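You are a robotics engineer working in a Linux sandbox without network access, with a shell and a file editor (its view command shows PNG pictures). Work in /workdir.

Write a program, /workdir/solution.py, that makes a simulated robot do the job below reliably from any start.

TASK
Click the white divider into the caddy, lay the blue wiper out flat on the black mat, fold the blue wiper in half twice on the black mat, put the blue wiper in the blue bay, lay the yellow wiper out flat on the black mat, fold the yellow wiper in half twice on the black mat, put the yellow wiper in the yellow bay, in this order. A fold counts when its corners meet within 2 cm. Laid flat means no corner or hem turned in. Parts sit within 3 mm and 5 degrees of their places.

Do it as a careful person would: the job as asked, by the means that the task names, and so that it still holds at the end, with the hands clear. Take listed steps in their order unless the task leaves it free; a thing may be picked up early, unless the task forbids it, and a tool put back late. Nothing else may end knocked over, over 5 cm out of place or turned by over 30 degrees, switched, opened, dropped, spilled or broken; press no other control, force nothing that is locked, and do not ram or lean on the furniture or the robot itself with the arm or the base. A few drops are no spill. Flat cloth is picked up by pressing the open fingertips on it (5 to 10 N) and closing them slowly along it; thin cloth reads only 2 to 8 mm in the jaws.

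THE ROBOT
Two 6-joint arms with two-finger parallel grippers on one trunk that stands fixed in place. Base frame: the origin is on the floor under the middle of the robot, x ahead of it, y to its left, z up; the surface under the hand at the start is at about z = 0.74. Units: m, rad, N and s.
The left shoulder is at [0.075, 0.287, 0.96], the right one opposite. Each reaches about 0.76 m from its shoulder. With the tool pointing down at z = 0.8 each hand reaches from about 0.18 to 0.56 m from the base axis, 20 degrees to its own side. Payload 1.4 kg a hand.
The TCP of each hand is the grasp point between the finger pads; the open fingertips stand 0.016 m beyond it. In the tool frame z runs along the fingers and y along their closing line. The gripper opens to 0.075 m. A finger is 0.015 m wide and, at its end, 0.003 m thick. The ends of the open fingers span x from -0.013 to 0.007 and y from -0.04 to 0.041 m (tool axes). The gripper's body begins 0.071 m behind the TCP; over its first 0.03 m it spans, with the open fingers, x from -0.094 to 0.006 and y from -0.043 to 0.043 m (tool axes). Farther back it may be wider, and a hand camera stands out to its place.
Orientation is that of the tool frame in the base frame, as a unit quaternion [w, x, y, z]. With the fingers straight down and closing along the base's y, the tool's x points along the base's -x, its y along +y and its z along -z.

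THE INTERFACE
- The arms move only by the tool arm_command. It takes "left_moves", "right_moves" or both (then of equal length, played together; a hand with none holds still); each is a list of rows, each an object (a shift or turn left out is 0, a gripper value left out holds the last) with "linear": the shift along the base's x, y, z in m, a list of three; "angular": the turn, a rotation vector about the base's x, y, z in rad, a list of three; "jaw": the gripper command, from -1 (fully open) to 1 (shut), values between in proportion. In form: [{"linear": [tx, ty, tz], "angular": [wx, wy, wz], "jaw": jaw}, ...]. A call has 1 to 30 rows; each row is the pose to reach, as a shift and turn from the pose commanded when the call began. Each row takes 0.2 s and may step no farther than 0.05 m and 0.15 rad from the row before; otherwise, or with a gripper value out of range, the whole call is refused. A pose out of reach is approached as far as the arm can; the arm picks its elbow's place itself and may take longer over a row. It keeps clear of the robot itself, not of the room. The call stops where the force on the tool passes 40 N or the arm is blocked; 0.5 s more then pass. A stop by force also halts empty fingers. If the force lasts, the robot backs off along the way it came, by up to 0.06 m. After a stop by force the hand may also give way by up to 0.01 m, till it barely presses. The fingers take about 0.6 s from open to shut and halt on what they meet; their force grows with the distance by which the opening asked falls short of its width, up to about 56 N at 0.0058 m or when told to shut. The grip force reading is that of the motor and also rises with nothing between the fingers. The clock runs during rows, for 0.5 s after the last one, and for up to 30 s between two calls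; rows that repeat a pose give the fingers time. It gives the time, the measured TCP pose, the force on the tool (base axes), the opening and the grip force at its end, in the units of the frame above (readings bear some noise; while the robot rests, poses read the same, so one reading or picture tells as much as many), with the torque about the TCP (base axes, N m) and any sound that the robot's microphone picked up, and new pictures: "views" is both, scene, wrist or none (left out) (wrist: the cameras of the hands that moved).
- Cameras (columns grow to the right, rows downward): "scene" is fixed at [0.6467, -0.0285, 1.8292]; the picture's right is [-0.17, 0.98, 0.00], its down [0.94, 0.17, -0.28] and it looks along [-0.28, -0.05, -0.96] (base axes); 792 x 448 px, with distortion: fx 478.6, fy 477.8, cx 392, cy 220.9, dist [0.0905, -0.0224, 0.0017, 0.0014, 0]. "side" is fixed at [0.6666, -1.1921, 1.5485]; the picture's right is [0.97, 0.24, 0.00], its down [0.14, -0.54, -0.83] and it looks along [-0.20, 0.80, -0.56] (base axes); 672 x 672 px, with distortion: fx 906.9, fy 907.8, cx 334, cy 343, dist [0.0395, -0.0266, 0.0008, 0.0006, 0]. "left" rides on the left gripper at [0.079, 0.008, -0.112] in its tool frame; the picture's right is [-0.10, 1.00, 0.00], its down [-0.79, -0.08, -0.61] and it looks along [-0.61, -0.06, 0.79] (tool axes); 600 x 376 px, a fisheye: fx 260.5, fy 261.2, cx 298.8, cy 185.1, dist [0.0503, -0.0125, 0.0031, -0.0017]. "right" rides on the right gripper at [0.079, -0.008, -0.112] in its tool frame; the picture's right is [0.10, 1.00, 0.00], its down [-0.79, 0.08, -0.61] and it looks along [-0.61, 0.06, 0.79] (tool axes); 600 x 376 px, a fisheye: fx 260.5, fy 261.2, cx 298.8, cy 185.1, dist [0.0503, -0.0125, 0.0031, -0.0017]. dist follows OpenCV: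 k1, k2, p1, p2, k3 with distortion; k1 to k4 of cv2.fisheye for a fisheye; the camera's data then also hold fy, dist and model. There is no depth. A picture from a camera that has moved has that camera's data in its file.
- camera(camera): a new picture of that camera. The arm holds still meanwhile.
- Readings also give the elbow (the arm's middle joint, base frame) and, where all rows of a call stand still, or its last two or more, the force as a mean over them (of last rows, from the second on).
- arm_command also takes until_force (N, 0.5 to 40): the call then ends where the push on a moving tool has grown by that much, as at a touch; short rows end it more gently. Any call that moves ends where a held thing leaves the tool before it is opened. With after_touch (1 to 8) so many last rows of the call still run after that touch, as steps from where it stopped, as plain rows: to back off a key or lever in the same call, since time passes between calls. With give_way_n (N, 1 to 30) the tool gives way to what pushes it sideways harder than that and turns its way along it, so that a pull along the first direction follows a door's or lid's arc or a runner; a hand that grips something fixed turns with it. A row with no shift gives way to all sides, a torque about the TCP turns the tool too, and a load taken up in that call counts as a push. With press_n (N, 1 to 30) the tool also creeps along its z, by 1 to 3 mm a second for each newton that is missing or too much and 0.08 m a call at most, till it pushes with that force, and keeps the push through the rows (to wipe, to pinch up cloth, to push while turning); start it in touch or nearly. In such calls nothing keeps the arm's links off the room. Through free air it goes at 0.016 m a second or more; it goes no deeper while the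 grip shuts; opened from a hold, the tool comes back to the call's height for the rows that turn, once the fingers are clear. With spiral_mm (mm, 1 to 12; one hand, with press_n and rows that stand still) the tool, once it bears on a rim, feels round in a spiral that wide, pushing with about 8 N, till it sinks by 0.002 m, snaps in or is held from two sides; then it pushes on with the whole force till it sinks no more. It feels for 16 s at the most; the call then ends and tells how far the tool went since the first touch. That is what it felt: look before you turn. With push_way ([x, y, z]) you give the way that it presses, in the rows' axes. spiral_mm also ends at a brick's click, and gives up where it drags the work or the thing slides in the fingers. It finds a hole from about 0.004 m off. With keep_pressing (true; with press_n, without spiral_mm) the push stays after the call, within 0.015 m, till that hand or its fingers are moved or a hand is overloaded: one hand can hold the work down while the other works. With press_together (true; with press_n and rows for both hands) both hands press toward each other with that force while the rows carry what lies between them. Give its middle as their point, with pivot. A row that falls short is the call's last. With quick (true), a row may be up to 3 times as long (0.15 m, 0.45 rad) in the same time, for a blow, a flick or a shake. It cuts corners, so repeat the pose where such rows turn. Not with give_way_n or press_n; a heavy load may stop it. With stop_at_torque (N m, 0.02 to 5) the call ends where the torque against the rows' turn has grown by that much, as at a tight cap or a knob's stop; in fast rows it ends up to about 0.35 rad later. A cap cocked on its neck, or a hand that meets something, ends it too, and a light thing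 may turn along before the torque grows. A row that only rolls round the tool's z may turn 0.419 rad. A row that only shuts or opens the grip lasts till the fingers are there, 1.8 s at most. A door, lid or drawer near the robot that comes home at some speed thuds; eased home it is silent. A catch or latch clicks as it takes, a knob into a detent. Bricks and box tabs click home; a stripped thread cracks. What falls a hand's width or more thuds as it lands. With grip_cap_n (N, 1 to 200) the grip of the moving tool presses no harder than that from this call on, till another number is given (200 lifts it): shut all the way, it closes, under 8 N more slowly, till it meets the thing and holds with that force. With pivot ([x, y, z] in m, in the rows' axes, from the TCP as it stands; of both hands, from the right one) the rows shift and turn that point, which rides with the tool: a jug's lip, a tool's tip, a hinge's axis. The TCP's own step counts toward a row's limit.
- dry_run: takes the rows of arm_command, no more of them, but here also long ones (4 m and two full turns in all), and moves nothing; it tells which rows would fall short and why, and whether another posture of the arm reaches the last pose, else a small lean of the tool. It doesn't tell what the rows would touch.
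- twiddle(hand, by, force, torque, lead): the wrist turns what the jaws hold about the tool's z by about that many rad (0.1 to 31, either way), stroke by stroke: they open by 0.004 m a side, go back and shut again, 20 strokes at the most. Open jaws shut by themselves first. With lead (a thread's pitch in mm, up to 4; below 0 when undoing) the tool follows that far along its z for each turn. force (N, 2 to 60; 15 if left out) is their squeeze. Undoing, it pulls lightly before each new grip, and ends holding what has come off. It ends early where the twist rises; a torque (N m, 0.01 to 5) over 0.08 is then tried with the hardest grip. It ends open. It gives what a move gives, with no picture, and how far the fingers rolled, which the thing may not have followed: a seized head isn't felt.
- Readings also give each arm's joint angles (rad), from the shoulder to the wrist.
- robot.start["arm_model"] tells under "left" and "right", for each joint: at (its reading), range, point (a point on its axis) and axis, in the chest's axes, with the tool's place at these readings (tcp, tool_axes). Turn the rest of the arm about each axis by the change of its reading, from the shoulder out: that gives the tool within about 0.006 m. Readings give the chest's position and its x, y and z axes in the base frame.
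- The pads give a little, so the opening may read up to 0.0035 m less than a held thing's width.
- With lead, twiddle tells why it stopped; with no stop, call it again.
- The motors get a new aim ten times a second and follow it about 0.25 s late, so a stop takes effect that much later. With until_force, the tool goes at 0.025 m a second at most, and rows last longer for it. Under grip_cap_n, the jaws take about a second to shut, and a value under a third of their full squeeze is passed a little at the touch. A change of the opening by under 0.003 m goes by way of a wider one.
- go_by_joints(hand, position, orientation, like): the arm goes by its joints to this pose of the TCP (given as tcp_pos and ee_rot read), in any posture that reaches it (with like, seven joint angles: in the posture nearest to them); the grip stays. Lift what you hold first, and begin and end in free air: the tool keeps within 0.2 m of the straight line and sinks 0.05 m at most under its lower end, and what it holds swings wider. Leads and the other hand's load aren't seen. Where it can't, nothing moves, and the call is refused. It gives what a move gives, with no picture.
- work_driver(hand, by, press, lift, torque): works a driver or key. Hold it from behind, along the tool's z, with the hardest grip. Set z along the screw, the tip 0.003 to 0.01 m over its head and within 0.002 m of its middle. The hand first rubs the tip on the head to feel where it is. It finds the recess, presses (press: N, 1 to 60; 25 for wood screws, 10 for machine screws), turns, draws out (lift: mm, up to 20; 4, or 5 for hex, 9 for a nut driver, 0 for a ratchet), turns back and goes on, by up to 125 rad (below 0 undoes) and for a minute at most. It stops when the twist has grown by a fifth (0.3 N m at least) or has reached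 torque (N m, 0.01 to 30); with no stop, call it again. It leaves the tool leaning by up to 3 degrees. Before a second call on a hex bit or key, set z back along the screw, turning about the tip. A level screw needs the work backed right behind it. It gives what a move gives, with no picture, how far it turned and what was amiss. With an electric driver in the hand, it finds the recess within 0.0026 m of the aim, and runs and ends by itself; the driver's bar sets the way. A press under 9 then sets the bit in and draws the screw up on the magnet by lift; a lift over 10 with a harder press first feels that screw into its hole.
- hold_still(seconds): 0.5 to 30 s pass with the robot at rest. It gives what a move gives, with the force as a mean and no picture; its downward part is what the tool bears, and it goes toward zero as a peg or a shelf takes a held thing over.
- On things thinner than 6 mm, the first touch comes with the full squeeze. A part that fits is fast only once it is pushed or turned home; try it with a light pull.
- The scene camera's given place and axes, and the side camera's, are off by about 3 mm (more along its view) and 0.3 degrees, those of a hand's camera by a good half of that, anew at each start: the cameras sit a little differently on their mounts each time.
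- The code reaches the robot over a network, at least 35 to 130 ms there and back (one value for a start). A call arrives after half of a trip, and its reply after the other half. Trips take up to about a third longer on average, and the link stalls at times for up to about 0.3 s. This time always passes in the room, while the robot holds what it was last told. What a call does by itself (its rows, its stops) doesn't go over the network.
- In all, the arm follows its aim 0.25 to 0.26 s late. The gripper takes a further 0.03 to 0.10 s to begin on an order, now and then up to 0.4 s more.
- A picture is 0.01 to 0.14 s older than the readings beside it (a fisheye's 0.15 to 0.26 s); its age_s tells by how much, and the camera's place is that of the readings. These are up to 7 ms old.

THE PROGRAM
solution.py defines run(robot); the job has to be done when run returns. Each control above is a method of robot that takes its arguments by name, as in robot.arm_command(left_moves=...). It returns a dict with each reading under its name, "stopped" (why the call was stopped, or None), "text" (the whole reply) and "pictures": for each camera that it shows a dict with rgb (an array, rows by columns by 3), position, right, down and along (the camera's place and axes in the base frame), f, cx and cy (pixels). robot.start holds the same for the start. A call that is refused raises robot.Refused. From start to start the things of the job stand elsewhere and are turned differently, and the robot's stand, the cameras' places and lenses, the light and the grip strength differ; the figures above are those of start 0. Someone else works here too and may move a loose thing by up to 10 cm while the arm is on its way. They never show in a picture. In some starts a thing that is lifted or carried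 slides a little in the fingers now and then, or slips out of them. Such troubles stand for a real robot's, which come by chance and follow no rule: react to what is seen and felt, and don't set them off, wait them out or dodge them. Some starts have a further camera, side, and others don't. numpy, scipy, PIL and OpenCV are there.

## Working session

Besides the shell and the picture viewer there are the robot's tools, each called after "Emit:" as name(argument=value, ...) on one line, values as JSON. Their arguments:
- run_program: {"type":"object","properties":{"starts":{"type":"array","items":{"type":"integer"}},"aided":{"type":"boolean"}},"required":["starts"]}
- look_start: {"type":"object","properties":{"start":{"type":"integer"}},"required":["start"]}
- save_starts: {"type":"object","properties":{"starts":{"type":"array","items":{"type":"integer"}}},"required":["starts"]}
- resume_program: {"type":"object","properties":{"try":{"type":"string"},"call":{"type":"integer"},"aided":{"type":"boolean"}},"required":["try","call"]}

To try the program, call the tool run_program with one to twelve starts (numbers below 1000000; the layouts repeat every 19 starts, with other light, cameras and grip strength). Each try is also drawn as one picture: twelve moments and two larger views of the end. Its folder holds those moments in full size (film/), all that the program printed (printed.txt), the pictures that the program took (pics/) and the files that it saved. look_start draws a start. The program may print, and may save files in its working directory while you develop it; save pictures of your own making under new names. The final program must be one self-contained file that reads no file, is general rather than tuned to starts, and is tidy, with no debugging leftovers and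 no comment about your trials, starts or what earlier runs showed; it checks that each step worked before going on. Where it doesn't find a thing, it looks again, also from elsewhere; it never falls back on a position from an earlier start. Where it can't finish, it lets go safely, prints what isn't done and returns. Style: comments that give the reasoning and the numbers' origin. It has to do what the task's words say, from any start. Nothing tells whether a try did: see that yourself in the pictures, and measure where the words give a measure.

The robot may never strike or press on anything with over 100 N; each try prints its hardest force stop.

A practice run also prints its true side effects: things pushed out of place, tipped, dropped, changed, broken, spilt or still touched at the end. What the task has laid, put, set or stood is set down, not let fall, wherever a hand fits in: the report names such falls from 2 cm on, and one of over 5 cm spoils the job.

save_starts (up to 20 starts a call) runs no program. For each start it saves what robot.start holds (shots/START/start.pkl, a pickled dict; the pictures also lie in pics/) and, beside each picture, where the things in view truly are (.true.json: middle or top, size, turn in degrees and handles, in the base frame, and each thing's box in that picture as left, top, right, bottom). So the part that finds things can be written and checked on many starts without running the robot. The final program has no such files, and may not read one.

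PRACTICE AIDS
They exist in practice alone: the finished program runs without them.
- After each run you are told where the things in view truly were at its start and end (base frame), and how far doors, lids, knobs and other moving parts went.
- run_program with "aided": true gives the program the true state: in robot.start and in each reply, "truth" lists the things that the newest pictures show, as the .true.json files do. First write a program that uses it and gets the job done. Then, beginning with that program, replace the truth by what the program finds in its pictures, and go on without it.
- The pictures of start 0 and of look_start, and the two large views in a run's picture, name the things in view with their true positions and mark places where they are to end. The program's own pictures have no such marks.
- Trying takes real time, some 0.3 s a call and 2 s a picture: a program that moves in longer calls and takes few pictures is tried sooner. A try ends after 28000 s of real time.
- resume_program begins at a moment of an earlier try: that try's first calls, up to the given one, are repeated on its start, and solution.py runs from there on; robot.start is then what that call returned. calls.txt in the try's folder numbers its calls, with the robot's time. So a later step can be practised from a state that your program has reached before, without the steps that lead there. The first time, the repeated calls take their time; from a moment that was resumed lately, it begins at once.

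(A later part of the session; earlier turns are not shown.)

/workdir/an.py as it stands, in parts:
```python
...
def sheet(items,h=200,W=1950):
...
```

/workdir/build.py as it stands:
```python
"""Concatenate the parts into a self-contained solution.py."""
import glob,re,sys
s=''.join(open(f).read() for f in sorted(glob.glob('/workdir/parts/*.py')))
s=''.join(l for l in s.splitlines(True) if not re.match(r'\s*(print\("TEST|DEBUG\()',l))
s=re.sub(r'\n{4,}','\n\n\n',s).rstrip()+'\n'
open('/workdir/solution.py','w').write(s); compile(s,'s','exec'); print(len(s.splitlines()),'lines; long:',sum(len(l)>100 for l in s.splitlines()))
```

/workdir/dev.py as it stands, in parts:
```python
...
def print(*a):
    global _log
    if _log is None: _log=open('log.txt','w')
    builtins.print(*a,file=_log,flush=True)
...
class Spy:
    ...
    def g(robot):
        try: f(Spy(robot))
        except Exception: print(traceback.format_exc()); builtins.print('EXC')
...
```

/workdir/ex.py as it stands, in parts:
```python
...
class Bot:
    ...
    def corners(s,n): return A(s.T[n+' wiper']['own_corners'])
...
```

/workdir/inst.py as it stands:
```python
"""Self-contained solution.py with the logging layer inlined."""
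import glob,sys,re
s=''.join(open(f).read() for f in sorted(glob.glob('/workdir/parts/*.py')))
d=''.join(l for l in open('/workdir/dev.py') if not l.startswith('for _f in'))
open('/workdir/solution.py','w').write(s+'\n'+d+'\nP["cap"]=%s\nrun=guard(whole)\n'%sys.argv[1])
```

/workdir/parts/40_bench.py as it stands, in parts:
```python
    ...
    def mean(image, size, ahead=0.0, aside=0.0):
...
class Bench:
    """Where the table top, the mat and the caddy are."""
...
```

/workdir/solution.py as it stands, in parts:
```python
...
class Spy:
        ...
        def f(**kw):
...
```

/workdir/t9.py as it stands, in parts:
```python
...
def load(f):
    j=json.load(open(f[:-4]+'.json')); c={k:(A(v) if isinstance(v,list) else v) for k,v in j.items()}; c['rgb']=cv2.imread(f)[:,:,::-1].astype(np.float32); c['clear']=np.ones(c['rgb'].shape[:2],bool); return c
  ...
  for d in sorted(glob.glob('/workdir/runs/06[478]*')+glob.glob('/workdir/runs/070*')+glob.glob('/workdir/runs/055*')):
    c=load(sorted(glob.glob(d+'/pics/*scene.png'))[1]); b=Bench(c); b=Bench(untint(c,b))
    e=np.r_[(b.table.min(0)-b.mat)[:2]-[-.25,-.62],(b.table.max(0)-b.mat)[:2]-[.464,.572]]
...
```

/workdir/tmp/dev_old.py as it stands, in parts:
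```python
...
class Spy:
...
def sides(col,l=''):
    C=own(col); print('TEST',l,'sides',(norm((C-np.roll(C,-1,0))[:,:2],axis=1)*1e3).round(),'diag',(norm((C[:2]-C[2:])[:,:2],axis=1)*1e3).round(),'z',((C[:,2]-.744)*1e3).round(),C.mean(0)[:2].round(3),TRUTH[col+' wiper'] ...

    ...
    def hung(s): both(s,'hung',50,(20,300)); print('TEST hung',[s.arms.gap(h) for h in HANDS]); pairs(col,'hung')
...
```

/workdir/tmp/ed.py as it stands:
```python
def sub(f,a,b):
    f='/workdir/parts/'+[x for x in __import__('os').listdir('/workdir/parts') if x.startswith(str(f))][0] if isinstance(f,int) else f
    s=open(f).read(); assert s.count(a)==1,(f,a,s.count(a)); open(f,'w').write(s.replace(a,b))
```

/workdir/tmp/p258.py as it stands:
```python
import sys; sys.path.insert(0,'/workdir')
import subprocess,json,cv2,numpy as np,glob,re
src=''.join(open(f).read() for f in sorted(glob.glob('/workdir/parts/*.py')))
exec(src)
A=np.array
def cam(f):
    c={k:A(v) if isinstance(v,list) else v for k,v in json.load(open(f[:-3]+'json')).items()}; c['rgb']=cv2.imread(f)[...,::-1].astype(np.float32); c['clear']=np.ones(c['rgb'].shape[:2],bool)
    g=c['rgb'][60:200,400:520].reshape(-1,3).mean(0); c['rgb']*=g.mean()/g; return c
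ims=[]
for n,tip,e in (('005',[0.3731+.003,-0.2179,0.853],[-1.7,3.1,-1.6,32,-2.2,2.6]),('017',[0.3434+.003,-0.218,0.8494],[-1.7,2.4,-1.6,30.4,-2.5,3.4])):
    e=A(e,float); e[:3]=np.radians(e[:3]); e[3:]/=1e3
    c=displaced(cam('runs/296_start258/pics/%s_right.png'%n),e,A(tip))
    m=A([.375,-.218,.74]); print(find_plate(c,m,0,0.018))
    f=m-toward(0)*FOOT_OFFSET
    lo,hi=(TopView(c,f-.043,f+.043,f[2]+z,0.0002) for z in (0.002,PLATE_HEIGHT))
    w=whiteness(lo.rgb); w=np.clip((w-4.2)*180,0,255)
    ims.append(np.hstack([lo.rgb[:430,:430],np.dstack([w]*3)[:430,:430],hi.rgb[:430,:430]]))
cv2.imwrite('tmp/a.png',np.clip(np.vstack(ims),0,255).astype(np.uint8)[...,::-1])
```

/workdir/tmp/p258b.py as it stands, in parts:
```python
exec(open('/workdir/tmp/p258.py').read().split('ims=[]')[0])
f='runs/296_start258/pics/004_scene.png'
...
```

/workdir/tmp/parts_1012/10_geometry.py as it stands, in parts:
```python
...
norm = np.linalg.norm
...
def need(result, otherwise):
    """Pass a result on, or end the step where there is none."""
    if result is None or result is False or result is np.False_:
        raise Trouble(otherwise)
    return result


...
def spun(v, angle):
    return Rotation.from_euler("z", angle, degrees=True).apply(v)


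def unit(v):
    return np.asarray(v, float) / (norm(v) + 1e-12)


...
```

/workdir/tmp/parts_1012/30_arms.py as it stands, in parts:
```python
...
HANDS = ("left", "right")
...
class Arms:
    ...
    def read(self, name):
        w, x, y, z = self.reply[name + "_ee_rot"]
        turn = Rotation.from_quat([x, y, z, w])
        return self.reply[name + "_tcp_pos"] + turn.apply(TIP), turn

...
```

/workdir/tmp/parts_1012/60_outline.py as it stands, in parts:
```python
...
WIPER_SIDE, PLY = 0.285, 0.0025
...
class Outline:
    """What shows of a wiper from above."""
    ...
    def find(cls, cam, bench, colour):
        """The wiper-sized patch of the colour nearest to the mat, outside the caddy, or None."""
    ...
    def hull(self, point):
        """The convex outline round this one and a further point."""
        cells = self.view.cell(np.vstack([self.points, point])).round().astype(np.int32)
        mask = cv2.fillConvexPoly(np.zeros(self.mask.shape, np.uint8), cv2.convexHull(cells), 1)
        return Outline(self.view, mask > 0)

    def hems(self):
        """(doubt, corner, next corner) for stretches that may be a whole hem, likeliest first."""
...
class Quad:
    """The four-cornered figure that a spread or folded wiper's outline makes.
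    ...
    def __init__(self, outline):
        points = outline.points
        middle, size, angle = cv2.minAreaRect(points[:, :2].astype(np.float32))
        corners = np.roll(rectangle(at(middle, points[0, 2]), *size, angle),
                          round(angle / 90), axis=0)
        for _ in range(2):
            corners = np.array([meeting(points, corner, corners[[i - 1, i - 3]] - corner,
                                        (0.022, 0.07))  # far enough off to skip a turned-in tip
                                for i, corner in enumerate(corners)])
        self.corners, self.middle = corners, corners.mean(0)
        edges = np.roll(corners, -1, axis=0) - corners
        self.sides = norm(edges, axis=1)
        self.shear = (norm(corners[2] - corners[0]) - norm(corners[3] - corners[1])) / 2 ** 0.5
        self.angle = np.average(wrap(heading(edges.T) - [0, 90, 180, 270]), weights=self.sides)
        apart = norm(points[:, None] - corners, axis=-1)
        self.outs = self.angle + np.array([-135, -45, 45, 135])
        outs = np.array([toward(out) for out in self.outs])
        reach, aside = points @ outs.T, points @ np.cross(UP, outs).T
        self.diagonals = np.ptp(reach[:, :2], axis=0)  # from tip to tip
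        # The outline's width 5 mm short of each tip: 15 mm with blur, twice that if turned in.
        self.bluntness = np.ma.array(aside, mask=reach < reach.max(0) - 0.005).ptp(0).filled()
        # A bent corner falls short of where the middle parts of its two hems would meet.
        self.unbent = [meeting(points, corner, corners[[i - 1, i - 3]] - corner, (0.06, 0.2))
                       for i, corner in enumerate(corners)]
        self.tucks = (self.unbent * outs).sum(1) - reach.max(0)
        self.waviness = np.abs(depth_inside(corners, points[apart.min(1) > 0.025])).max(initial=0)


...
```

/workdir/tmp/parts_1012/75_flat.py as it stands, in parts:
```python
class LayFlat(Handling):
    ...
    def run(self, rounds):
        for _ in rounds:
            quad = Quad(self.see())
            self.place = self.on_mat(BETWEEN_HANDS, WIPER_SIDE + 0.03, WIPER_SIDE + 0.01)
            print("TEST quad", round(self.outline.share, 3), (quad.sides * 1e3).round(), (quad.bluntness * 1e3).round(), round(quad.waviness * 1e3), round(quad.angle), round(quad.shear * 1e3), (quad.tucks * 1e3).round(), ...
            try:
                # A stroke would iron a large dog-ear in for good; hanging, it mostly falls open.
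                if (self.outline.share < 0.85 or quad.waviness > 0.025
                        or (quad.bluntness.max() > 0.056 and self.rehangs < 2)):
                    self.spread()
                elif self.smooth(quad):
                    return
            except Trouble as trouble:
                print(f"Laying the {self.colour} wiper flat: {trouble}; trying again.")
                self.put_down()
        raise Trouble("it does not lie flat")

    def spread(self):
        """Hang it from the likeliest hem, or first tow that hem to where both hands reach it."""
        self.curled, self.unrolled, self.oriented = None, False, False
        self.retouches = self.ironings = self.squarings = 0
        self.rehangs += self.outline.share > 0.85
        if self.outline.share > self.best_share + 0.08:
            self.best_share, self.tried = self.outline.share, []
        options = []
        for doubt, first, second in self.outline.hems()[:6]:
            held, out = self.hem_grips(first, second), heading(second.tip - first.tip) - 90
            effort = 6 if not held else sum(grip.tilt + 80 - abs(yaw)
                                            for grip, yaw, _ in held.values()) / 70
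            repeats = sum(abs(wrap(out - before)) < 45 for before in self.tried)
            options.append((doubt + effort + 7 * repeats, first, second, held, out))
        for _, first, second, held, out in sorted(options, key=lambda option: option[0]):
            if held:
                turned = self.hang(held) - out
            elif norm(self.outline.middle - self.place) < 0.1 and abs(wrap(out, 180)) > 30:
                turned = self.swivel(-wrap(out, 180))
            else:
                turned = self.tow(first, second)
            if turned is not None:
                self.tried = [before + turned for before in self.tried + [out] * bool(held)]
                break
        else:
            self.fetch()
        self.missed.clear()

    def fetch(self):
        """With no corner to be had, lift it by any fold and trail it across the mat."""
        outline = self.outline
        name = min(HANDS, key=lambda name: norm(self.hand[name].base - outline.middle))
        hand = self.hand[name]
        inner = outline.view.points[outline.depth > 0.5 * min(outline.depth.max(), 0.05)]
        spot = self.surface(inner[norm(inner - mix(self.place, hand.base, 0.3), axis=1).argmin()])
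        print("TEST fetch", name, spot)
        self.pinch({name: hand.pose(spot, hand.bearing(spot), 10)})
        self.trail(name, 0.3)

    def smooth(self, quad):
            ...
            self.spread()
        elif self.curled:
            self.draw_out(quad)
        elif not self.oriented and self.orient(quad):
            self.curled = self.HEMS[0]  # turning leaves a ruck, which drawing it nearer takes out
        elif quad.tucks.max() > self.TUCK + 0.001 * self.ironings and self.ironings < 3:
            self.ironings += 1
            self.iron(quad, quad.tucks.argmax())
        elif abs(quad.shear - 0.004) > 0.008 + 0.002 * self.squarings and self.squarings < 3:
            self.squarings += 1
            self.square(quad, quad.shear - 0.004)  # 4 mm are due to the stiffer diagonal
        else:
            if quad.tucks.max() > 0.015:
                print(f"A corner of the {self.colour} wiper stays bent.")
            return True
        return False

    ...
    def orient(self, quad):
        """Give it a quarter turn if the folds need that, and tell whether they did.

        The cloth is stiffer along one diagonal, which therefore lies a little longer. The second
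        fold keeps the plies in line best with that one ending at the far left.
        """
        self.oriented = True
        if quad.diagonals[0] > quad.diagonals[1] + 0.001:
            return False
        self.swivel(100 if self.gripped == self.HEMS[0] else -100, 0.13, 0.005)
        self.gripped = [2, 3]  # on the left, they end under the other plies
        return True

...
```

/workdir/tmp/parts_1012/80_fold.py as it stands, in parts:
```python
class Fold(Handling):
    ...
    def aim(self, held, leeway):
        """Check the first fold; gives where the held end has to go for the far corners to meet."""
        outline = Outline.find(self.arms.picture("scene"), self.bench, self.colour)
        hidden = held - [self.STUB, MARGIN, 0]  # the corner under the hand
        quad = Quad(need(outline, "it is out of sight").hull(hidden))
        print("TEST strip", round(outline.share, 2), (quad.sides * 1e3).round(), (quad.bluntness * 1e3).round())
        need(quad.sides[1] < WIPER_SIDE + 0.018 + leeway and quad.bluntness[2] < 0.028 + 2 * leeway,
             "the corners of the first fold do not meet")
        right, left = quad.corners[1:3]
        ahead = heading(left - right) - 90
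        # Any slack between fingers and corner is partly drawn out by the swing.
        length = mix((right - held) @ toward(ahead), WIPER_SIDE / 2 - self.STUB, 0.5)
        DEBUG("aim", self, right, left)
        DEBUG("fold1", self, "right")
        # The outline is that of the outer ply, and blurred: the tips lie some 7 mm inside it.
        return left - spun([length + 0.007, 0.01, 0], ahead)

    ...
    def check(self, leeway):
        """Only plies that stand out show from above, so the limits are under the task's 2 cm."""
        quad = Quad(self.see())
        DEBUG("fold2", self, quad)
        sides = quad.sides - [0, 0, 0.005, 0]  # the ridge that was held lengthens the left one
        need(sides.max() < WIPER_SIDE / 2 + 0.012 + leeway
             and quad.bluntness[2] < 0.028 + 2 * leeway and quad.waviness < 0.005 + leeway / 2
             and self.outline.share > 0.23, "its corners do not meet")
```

```bash
cd /workdir/tmp; cat > e297b.py <<'E'
from ed import sub
sub(80,'''        need(quad.sides[1] < WIPER_SIDE + 0.018 + leeway and quad.bluntness[2] < 0.028 + 2 * leeway,
             "the corners of the first fold do not meet")
        right, left = quad.corners[1:3]
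''','''        right, left = quad.corners[1:3]
        if abs(quad.sides[0] - quad.sides[2]) > 0.015:  # the hand hides that whole end
            right = left + WIPER_SIDE * unit(hidden - quad.corners[3])
        need(norm(left - right) < WIPER_SIDE + 0.02 + leeway
             and quad.bluntness[2] < 0.03 + 2 * leeway, "the corners of the first fold do not meet")
''')
sub(80,'spun([length + 0.007, 0.01, 0]','spun([length + 0.007, 0.011, 0]')
sub(80,'and quad.bluntness[2] < 0.028 + 2 * leeway and quad.wav','and quad.bluntness[2] < 0.026 + 2 * leeway and quad.wav')
sub(60,'''        self.shear = (norm(corners[2] - corners[0]) - norm(corners[3] - corners[1])) / 2 ** 0.5
''','')
sub(60,'''        self.diagonals = np.ptp(reach[:, :2], axis=0)  # from tip to tip
''','''        self.shear = (np.ptp(reach[:, 0]) - np.ptp(reach[:, 1])) / 2 ** 0.5  # by the diagonals
''')
sub(75,'if quad.diagonals[0] > quad.diagonals[1] + 0.001:','if quad.shear > 0.0007:')
sub(75,', round((quad.diagonals[0] - quad.diagonals[1]) * 1e3))',')')
sub(75,'''abs(quad.shear - 0.004) > 0.008 + 0.002''','''abs(quad.shear - 0.004) > 0.006 + 0.002''')
sub(75,'''        for doubt, first, second in self.outline.hems()[:6]:
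''','''        # A scoop takes all plies, so a wiper that lies doubled stays so however often it is hung.
        doubled = len(self.tried) >= 3 and self.outline.share < 0.6
        for doubt, first, second in [] if doubled else self.outline.hems()[:6]:
''')
sub(75,'''        outline = self.outline
        name = min(HANDS''','''        outline, self.tried = self.outline, []
        name = min(HANDS''')
E
python3 e297b.py; cd ..; grep -n diagonals parts/*.py; grep -v "^REC\|look" runs/296_start256/log.txt | sed -n '/^#160/,$p' | cut -c1-200 | head -70
```

```text
parts/60_outline.py:124:        self.shear = (np.ptp(reach[:, 0]) - np.ptp(reach[:, 1])) / 2 ** 0.5  # by the diagonals
#160 read/hang/scoop/touch/stay t533(+1.9) | l [0.3173, -0.0, 0.7629] F[-0.18, -0.16, 7.41] gap 39.8 g0 | r [0.4142, -0.2236, 0.7591] F[-1.83, -0.11, 8.85] gap 40.0 g0
#161 d_neatly/spread/hang/scoop t535(+1.8) | l [0.3269, -0.001, 0.7626] F[-4.2, 2.2, 9.6] gap 7.1 g8 | r [0.427, -0.221, 0.7605] F[-3.7, 0.3, 7.8] gap 5.0 g8
#162 ad/hang/scoop/tighten/stay t541(+6.3) | l [0.3298, -0.0017, 0.7625] F[-0.87, -0.65, 8.59] gap 2.2 g21 | r [0.4286, -0.2205, 0.76] F[-2.94, 0.1, 9.55] gap 4.1 g14
#163 ly/spread/hang/carry/glide t542(+1.2) | l [0.3447, -0.0086, 0.8071] F[-0.5, 0.1, -0.8] gap 2.1 g21 | r [0.4381, -0.2177, 0.798] F[0.8, -0.2, -1.9] gap 4.0 g14
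#164 ly/spread/hang/carry/glide t549(+6.7) | l [0.5968, 0.0716, 1.0331] F[0.35, -0.44, 0.19] gap 2.1 g20 | r [0.6031, -0.1899, 1.0148] F[-3.34, -0.12, -1.31] gap 4.0 g13
#165 ly/spread/hang/carry/glide t555(+6.0) | l [0.3011, 0.0638, 0.784] F[2.4, -3.0, -1.8] gap 2.1 g21 | r [0.3063, -0.1937, 0.778] F[2.3, -0.1, -1.0] gap 4.0 g14
#166 ly/spread/hang/let_go/stay t556(+1.6) | l [0.2998, 0.0655, 0.7837] F[0.47, -0.52, -0.35] gap 50.3 g0 | r [0.3058, -0.1948, 0.7781] F[0.75, 0.49, -0.26] gap 50.0 g0
#167 ead/hang/let_go/rise/glide t558(+1.1) | l [0.3095, 0.0615, 0.8297] F[3.2, -1.9, -0.3] gap 50.3 g0 | r [0.3122, -0.1946, 0.8233] F[1.6, 0.5, -0.9] gap 50.0 g0
#168 overview/park/travel/glide t564(+6.4) | l [0.1041, 0.5726, 0.9469] F[-0.95, -1.65, -0.59] gap 50.3 g0 | r [0.1149, -0.544, 0.9434] F[-1.02, 2.36, -0.67] gap 50.0 g0
TEST quad 0.33 [ 77. 364. 165. 352.] [101.  11.  10.  49.] 72 33 -10 [-61. 117.  17. -10.] 61
TEST tow right -62 10 [ 0.585 -0.18 ] 25
#169 w/scoop/touch/travel/glide t569(+4.7) | r [0.4625, -0.2138, 0.8243] F[-2.65, -0.47, -0.08] gap 39.9 g0
TEST still 0.0 0.03
#170 read/tow/scoop/touch/glide t571(+2.1) | r [0.4622, -0.2134, 0.7622] F[0.5, 0.1, 1.0] gap 39.9 g0
#171 pread/tow/scoop/touch/stay t573(+1.9) | r [0.4618, -0.2132, 0.7589] F[-0.09, -0.44, 7.94] gap 39.9 g1
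#172 ld_neatly/spread/tow/scoop t574(+1.8) | r [0.4501, -0.2198, 0.7591] F[1.8, 0.0, 10.1] gap 2.0 g52
#173 tly/spread/tow/carry/glide t578(+3.0) | r [0.5725, -0.1801, 0.7673] F[-0.8, 0.0, 2.1] gap 2.0 g53
#174 tly/spread/tow/let_go/stay t579(+1.6) | r [0.5733, -0.1803, 0.7647] F[-0.24, -0.18, 0.0] gap 49.8 g0
#175 read/tow/let_go/rise/glide t580(+1.1) | r [0.5693, -0.1845, 0.8062] F[-4.8, -1.5, 0.7] gap 49.8 g0
#176 overview/park/travel/glide t585(+5.2) | r [0.1176, -0.5453, 0.9421] F[-0.08, -0.47, 0.28] gap 49.8 g0
TEST quad 0.404 [359. 186. 397. 200.] [33. 53. 13. 13.] 90 -43 -8 [-17.  21.  25.   3.] -3
TEST hang [(-90, 10), (90, 10)]
#177 g/scoop/touch/travel/glide t592(+6.9) | l [0.3175, -0.0021, 0.8292] F[-2.3, 2.2, -0.4] gap 40.3 g0 | r [0.3682, -0.2104, 0.8268] F[-1.2, -1.3, 0.5] gap 39.7 g0
#178 g/scoop/touch/travel/glide t594(+1.3) | l [0.3176, -0.0021, 0.8292] F[-1.2, 1.48, 0.29] gap 40.3 g0 | r [0.3682, -0.2103, 0.8268] F[-1.64, 0.06, 0.22] gap 39.7 g0
TEST still 0.0 0.01
TEST still 0.0 0.0
#179 ead/hang/scoop/touch/glide t596(+2.1) | l [0.3198, -0.0032, 0.7675] F[-0.1, 0.1, 1.1] gap 40.3 g0 | r [0.371, -0.2122, 0.7624] F[-0.4, 0.3, 0.9] gap 39.7 g0
#180 read/hang/scoop/touch/stay t598(+1.8) | l [0.3199, -0.0028, 0.7627] F[-1.06, 1.46, 8.28] gap 40.3 g0 | r [0.371, -0.2122, 0.7577] F[-2.23, -0.25, 7.48] gap 39.7 g0
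#181 d_neatly/spread/hang/scoop t599(+1.9) | l [0.3232, -0.0005, 0.7621] F[-5.1, -2.2, 8.4] gap 6.9 g45 | r [0.3846, -0.2104, 0.7588] F[-3.3, -0.2, 9.3] gap 2.5 g53
#182 ly/spread/hang/carry/glide t601(+1.2) | l [0.3495, 0.0141, 0.8041] F[-0.4, -0.7, -1.0] gap 7.4 g46 | r [0.3949, -0.204, 0.8007] F[3.1, 2.5, -1.5] gap 2.4 g53
#183 ly/spread/hang/carry/glide t607(+6.5) | l [0.6021, 0.0705, 1.0342] F[1.37, -4.65, 0.75] gap 6.1 g41 | r [0.5995, -0.1779, 1.0173] F[-2.92, 3.2, -1.52] gap 2.4 g53
#184 ly/spread/hang/carry/glide t613(+6.1) | l [0.308, 0.0623, 0.785] F[1.7, -4.5, -0.9] gap 6.1 g40 | r [0.3112, -0.1797, 0.7779] F[2.3, 5.2, -1.2] gap 2.1 g53
#185 ly/spread/hang/let_go/stay t615(+1.6) | l [0.3025, 0.0786, 0.7836] F[-1.05, -0.09, 0.28] gap 50.0 g0 | r [0.3048, -0.1925, 0.7781] F[0.47, 1.0, -0.2] gap 50.2 g0
#186 ead/hang/let_go/rise/glide t616(+1.1) | l [0.3129, 0.0905, 0.8282] F[0.7, -0.8, -0.2] gap 50.0 g0 | r [0.3088, -0.1912, 0.8243] F[0.3, -0.8, -2.5] gap 50.2 g0
#187 overview/park/travel/glide t622(+6.5) | l [0.1053, 0.5723, 0.9459] F[-0.66, -1.82, -0.86] gap 50.0 g0 | r [0.116, -0.5439, 0.9412] F[-1.09, 1.74, -0.64] gap 50.2 g0
#188 ee/viewpoints/travel/glide t627(+4.4) | l [0.3569, 0.2983, 0.9551] F[-1.03, -0.28, -0.31] gap 74.9 g0
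TEST quad 0.296 [360. 225. 275. 142.] [ 9. 26. 13. 20.] 91 5 -52 [ 74. 100.   9. 151.] -54
TEST tow left -85 10 [ 0.435 -0.18 ] 70
#189 w/scoop/touch/travel/glide t632(+5.4) | l [0.2712, 0.3387, 0.8267] F[-1.07, -0.24, 0.39] gap 40.2 g0
TEST still 0.0 0.56
Laying the blue wiper flat: it has been moved; trying again.
#190 neatly/put_down/rise/glide t634(+1.4) | l [0.2734, 0.3357, 0.8972] F[-0.4, 0.5, -2.0] gap 40.2 g0
#191 overview/park/travel/glide t640(+6.4) | l [0.1016, 0.5772, 0.9429] F[-0.71, -2.2, -0.96] gap 40.2 g0
#192 ee/viewpoints/travel/glide t644(+4.4) | l [0.3567, 0.3009, 0.9542] F[-2.23, -0.31, -1.15] gap 75.1 g0
TEST quad 0.224 [359.  90. 308.  83.] [13. 26. 13. 11.] 24 -13 -73 [ 20.  -8.  -7. 204.] -29
TEST tow left -15 10 [ 0.435 -0.18 ] -85
#193 w/scoop/touch/travel/glide t648(+3.9) | l [0.5162, 0.3781, 0.8267] F[-3.31, -0.63, -0.34] gap 39.9 g0
TEST still 0.1 0.34
Laying the blue wiper flat: it has been moved; trying again.
#194 neatly/put_down/rise/glide t650(+1.3) | l [0.5157, 0.3772, 0.8958] F[0.3, 0.3, -1.7] gap 39.9 g0
#195 overview/park/travel/glide t654(+4.4) | l [0.1029, 0.5741, 0.944] F[0.18, 2.08, 0.22] gap 39.9 g0
#196 ee/viewpoints/travel/glide t658(+4.5) | l [0.355, 0.3029, 0.9558] F[-0.82, -0.37, -0.29] gap 75.1 g0
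TEST quad 0.222 [ 87. 233. 279.  84.] [ 95. 156.  12.  16.] 39 -43 91 [ 107.  -25. -202.   72.] 134
TEST tow left 60 10 [ 0.435 -0.18 ] -75
#197 w/scoop/touch/travel/glide t663(+4.6) | l [0.5247, 0.3698, 0.8264] F[-0.65, -0.41, 0.83] gap 40.2 g0
TEST still 0.24 0.1
Laying the blue wiper flat: it has been moved; trying again.
#198 neatly/put_down/rise/glide t664(+1.3) | l [0.5265, 0.3689, 0.895] F[-5.9, -1.0, -1.9] gap 40.2 g0
#199 overview/park/travel/glide t669(+4.4) | l [0.1015, 0.5765, 0.944] F[-0.01, 1.77, 0.03] gap 40.2 g0
#200 ee/viewpoints/travel/glide t673(+4.4) | l [0.3532, 0.3019, 0.9558] F[-2.22, -0.21, -0.82] gap 75.0 g0
TEST quad 0.214 [225. 223. 403. 105.] [13. 10. 12. 13.] 57 -9 114 [-10. -21.  -2. 179.] -42
TEST tow left 0 10 [ 0.435 -0.18 ] -86
#201 w/scoop/touch/travel/glide t677(+3.9) | l [0.5036, 0.3821, 0.8253] F[-3.06, -0.73, 0.12] gap 40.3 g0
TEST still 0.02 0.38
Laying the blue wiper flat: it has been moved; trying again.
#202 neatly/put_down/rise/glide t678(+1.3) | l [0.5039, 0.3824, 0.8926] F[-1.5, 0.1, -1.6] gap 40.3 g0
#203 overview/park/travel/glide t683(+4.2) | l [0.104, 0.5796, 0.9451] F[0.14, 2.05, 0.25] gap 40.3 g0
#204 ee/viewpoints/travel/glide t687(+4.4) | l [0.3536, 0.3005, 0.9546] F[-1.92, -0.14, -0.92] gap 74.8 g0
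TEST quad 0.213 [ 56. 257. 229.  83.] [ 28. 110.   7.  17.] 156 -33 103 [ -88.  -22. -219.  253.] 111
TEST tow left 65 10 [ 0.435 -0.18 ] -80
```

```bash
cd /workdir; ls runs/296_start256/pics | grep png | tail -42 | tr '\n' ' '; python3 - <<'E'
import glob,cv2,an
fs=sorted(glob.glob('runs/296_start256/pics/*.png'))[-42:]
an.sheet([(cv2.imread(f),f[-13:]) for f in fs[4:20]],280)
E
```

```text
136_scene.png 137_left.png 137_right.png 149_scene.png 150_left.png 150_right.png 152_scene.png 153_left.png 153_right.png 165_scene.png 166_right.png 174_scene.png 175_right.png 182_scene.png 184_left.png 184_right.png 195_scene.png 196_right.png 203_scene.png 205_left.png 205_right.png 214_scene.png 215_left.png 216_left.png 218_scene.png 219_left.png 220_left.png 222_scene.png 223_left.png 224_left.png 226_scene.png 227_left.png 228_left.png 230_scene.png 231_left.png 232_left.png 234_scene.png 235_left.png 236_left.png 245_scene.png 246_left.png 247_left.png 
```

View /workdir/tmp/a.png

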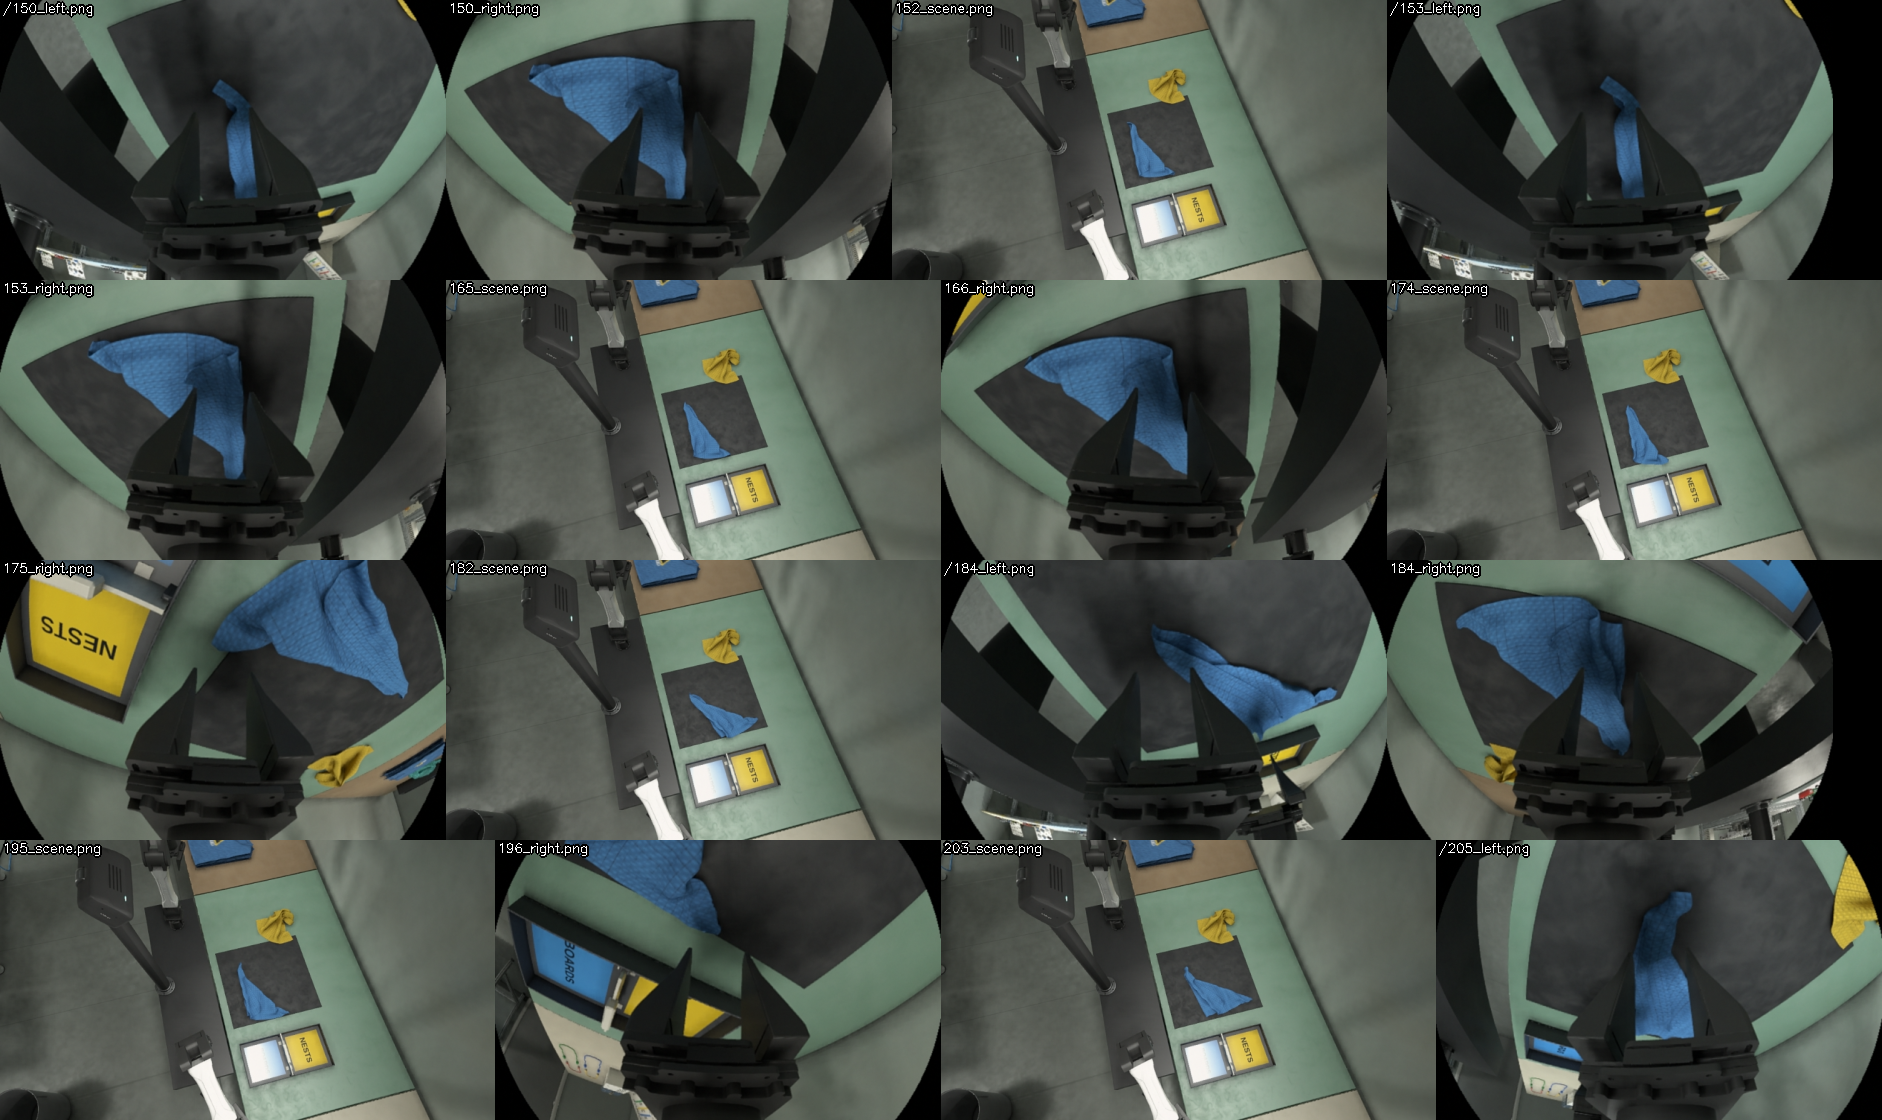

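```bash
cd /workdir; cat > tmp/t256.py <<'E'
exec(open('/workdir/tmp/p258.py').read().split('def cam')[0])
import pickle
d='runs/296_start256'
c,_,b=pickle.load(open(glob.glob(d+'/k011_*')[0],'rb')); B=Bench.__new__(Bench); B.__dict__=b
fs=sorted(glob.glob(d+'/pics/*scene.png')); G=[cv2.imread(f)[...,::-1].astype(np.float32) for f in fs]; g=c['rgb'].astype(np.float32)
n=np.argmax([np.corrcoef(g[::3,::3,1].ravel(),x[::3,::3,1].ravel())[0,1] for x in G]); print(Quad(Outline.find(c,B,'blue')).corners)
c['rgb']=G[n-1]*(g.mean((0,1))/G[n].mean((0,1)))
hidden=A([.356,-.169,.75])-[.016,.016,0]; q=Quad(Outline.find(c,B,'blue').hull(hidden)); print(q.corners,q.sides,q.corners[2]+WIPER_SIDE*unit(hidden-q.corners[3]))
E
python3 tmp/t256.py; python3 build.py; python3 inst.py 1100
```

```text
[[ 0.33203839 -0.18814573  0.7455    ]
 [ 0.47494687 -0.19468145  0.7455    ]
 [ 0.48601487  0.09702456  0.7455    ]
 [ 0.34562932  0.10100367  0.7455    ]]
[[ 0.34002387 -0.18505201  0.7455    ]
 [ 0.37288221 -0.18312394  0.7455    ]
 [ 0.48826289  0.1002144   0.7455    ]
 [ 0.34457356  0.10430153  0.7455    ]] [0.03291486 0.30593025 0.14374744 0.28938931] [ 0.48375844 -0.18471554  0.749932  ]
1937 lines; long: 0
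```

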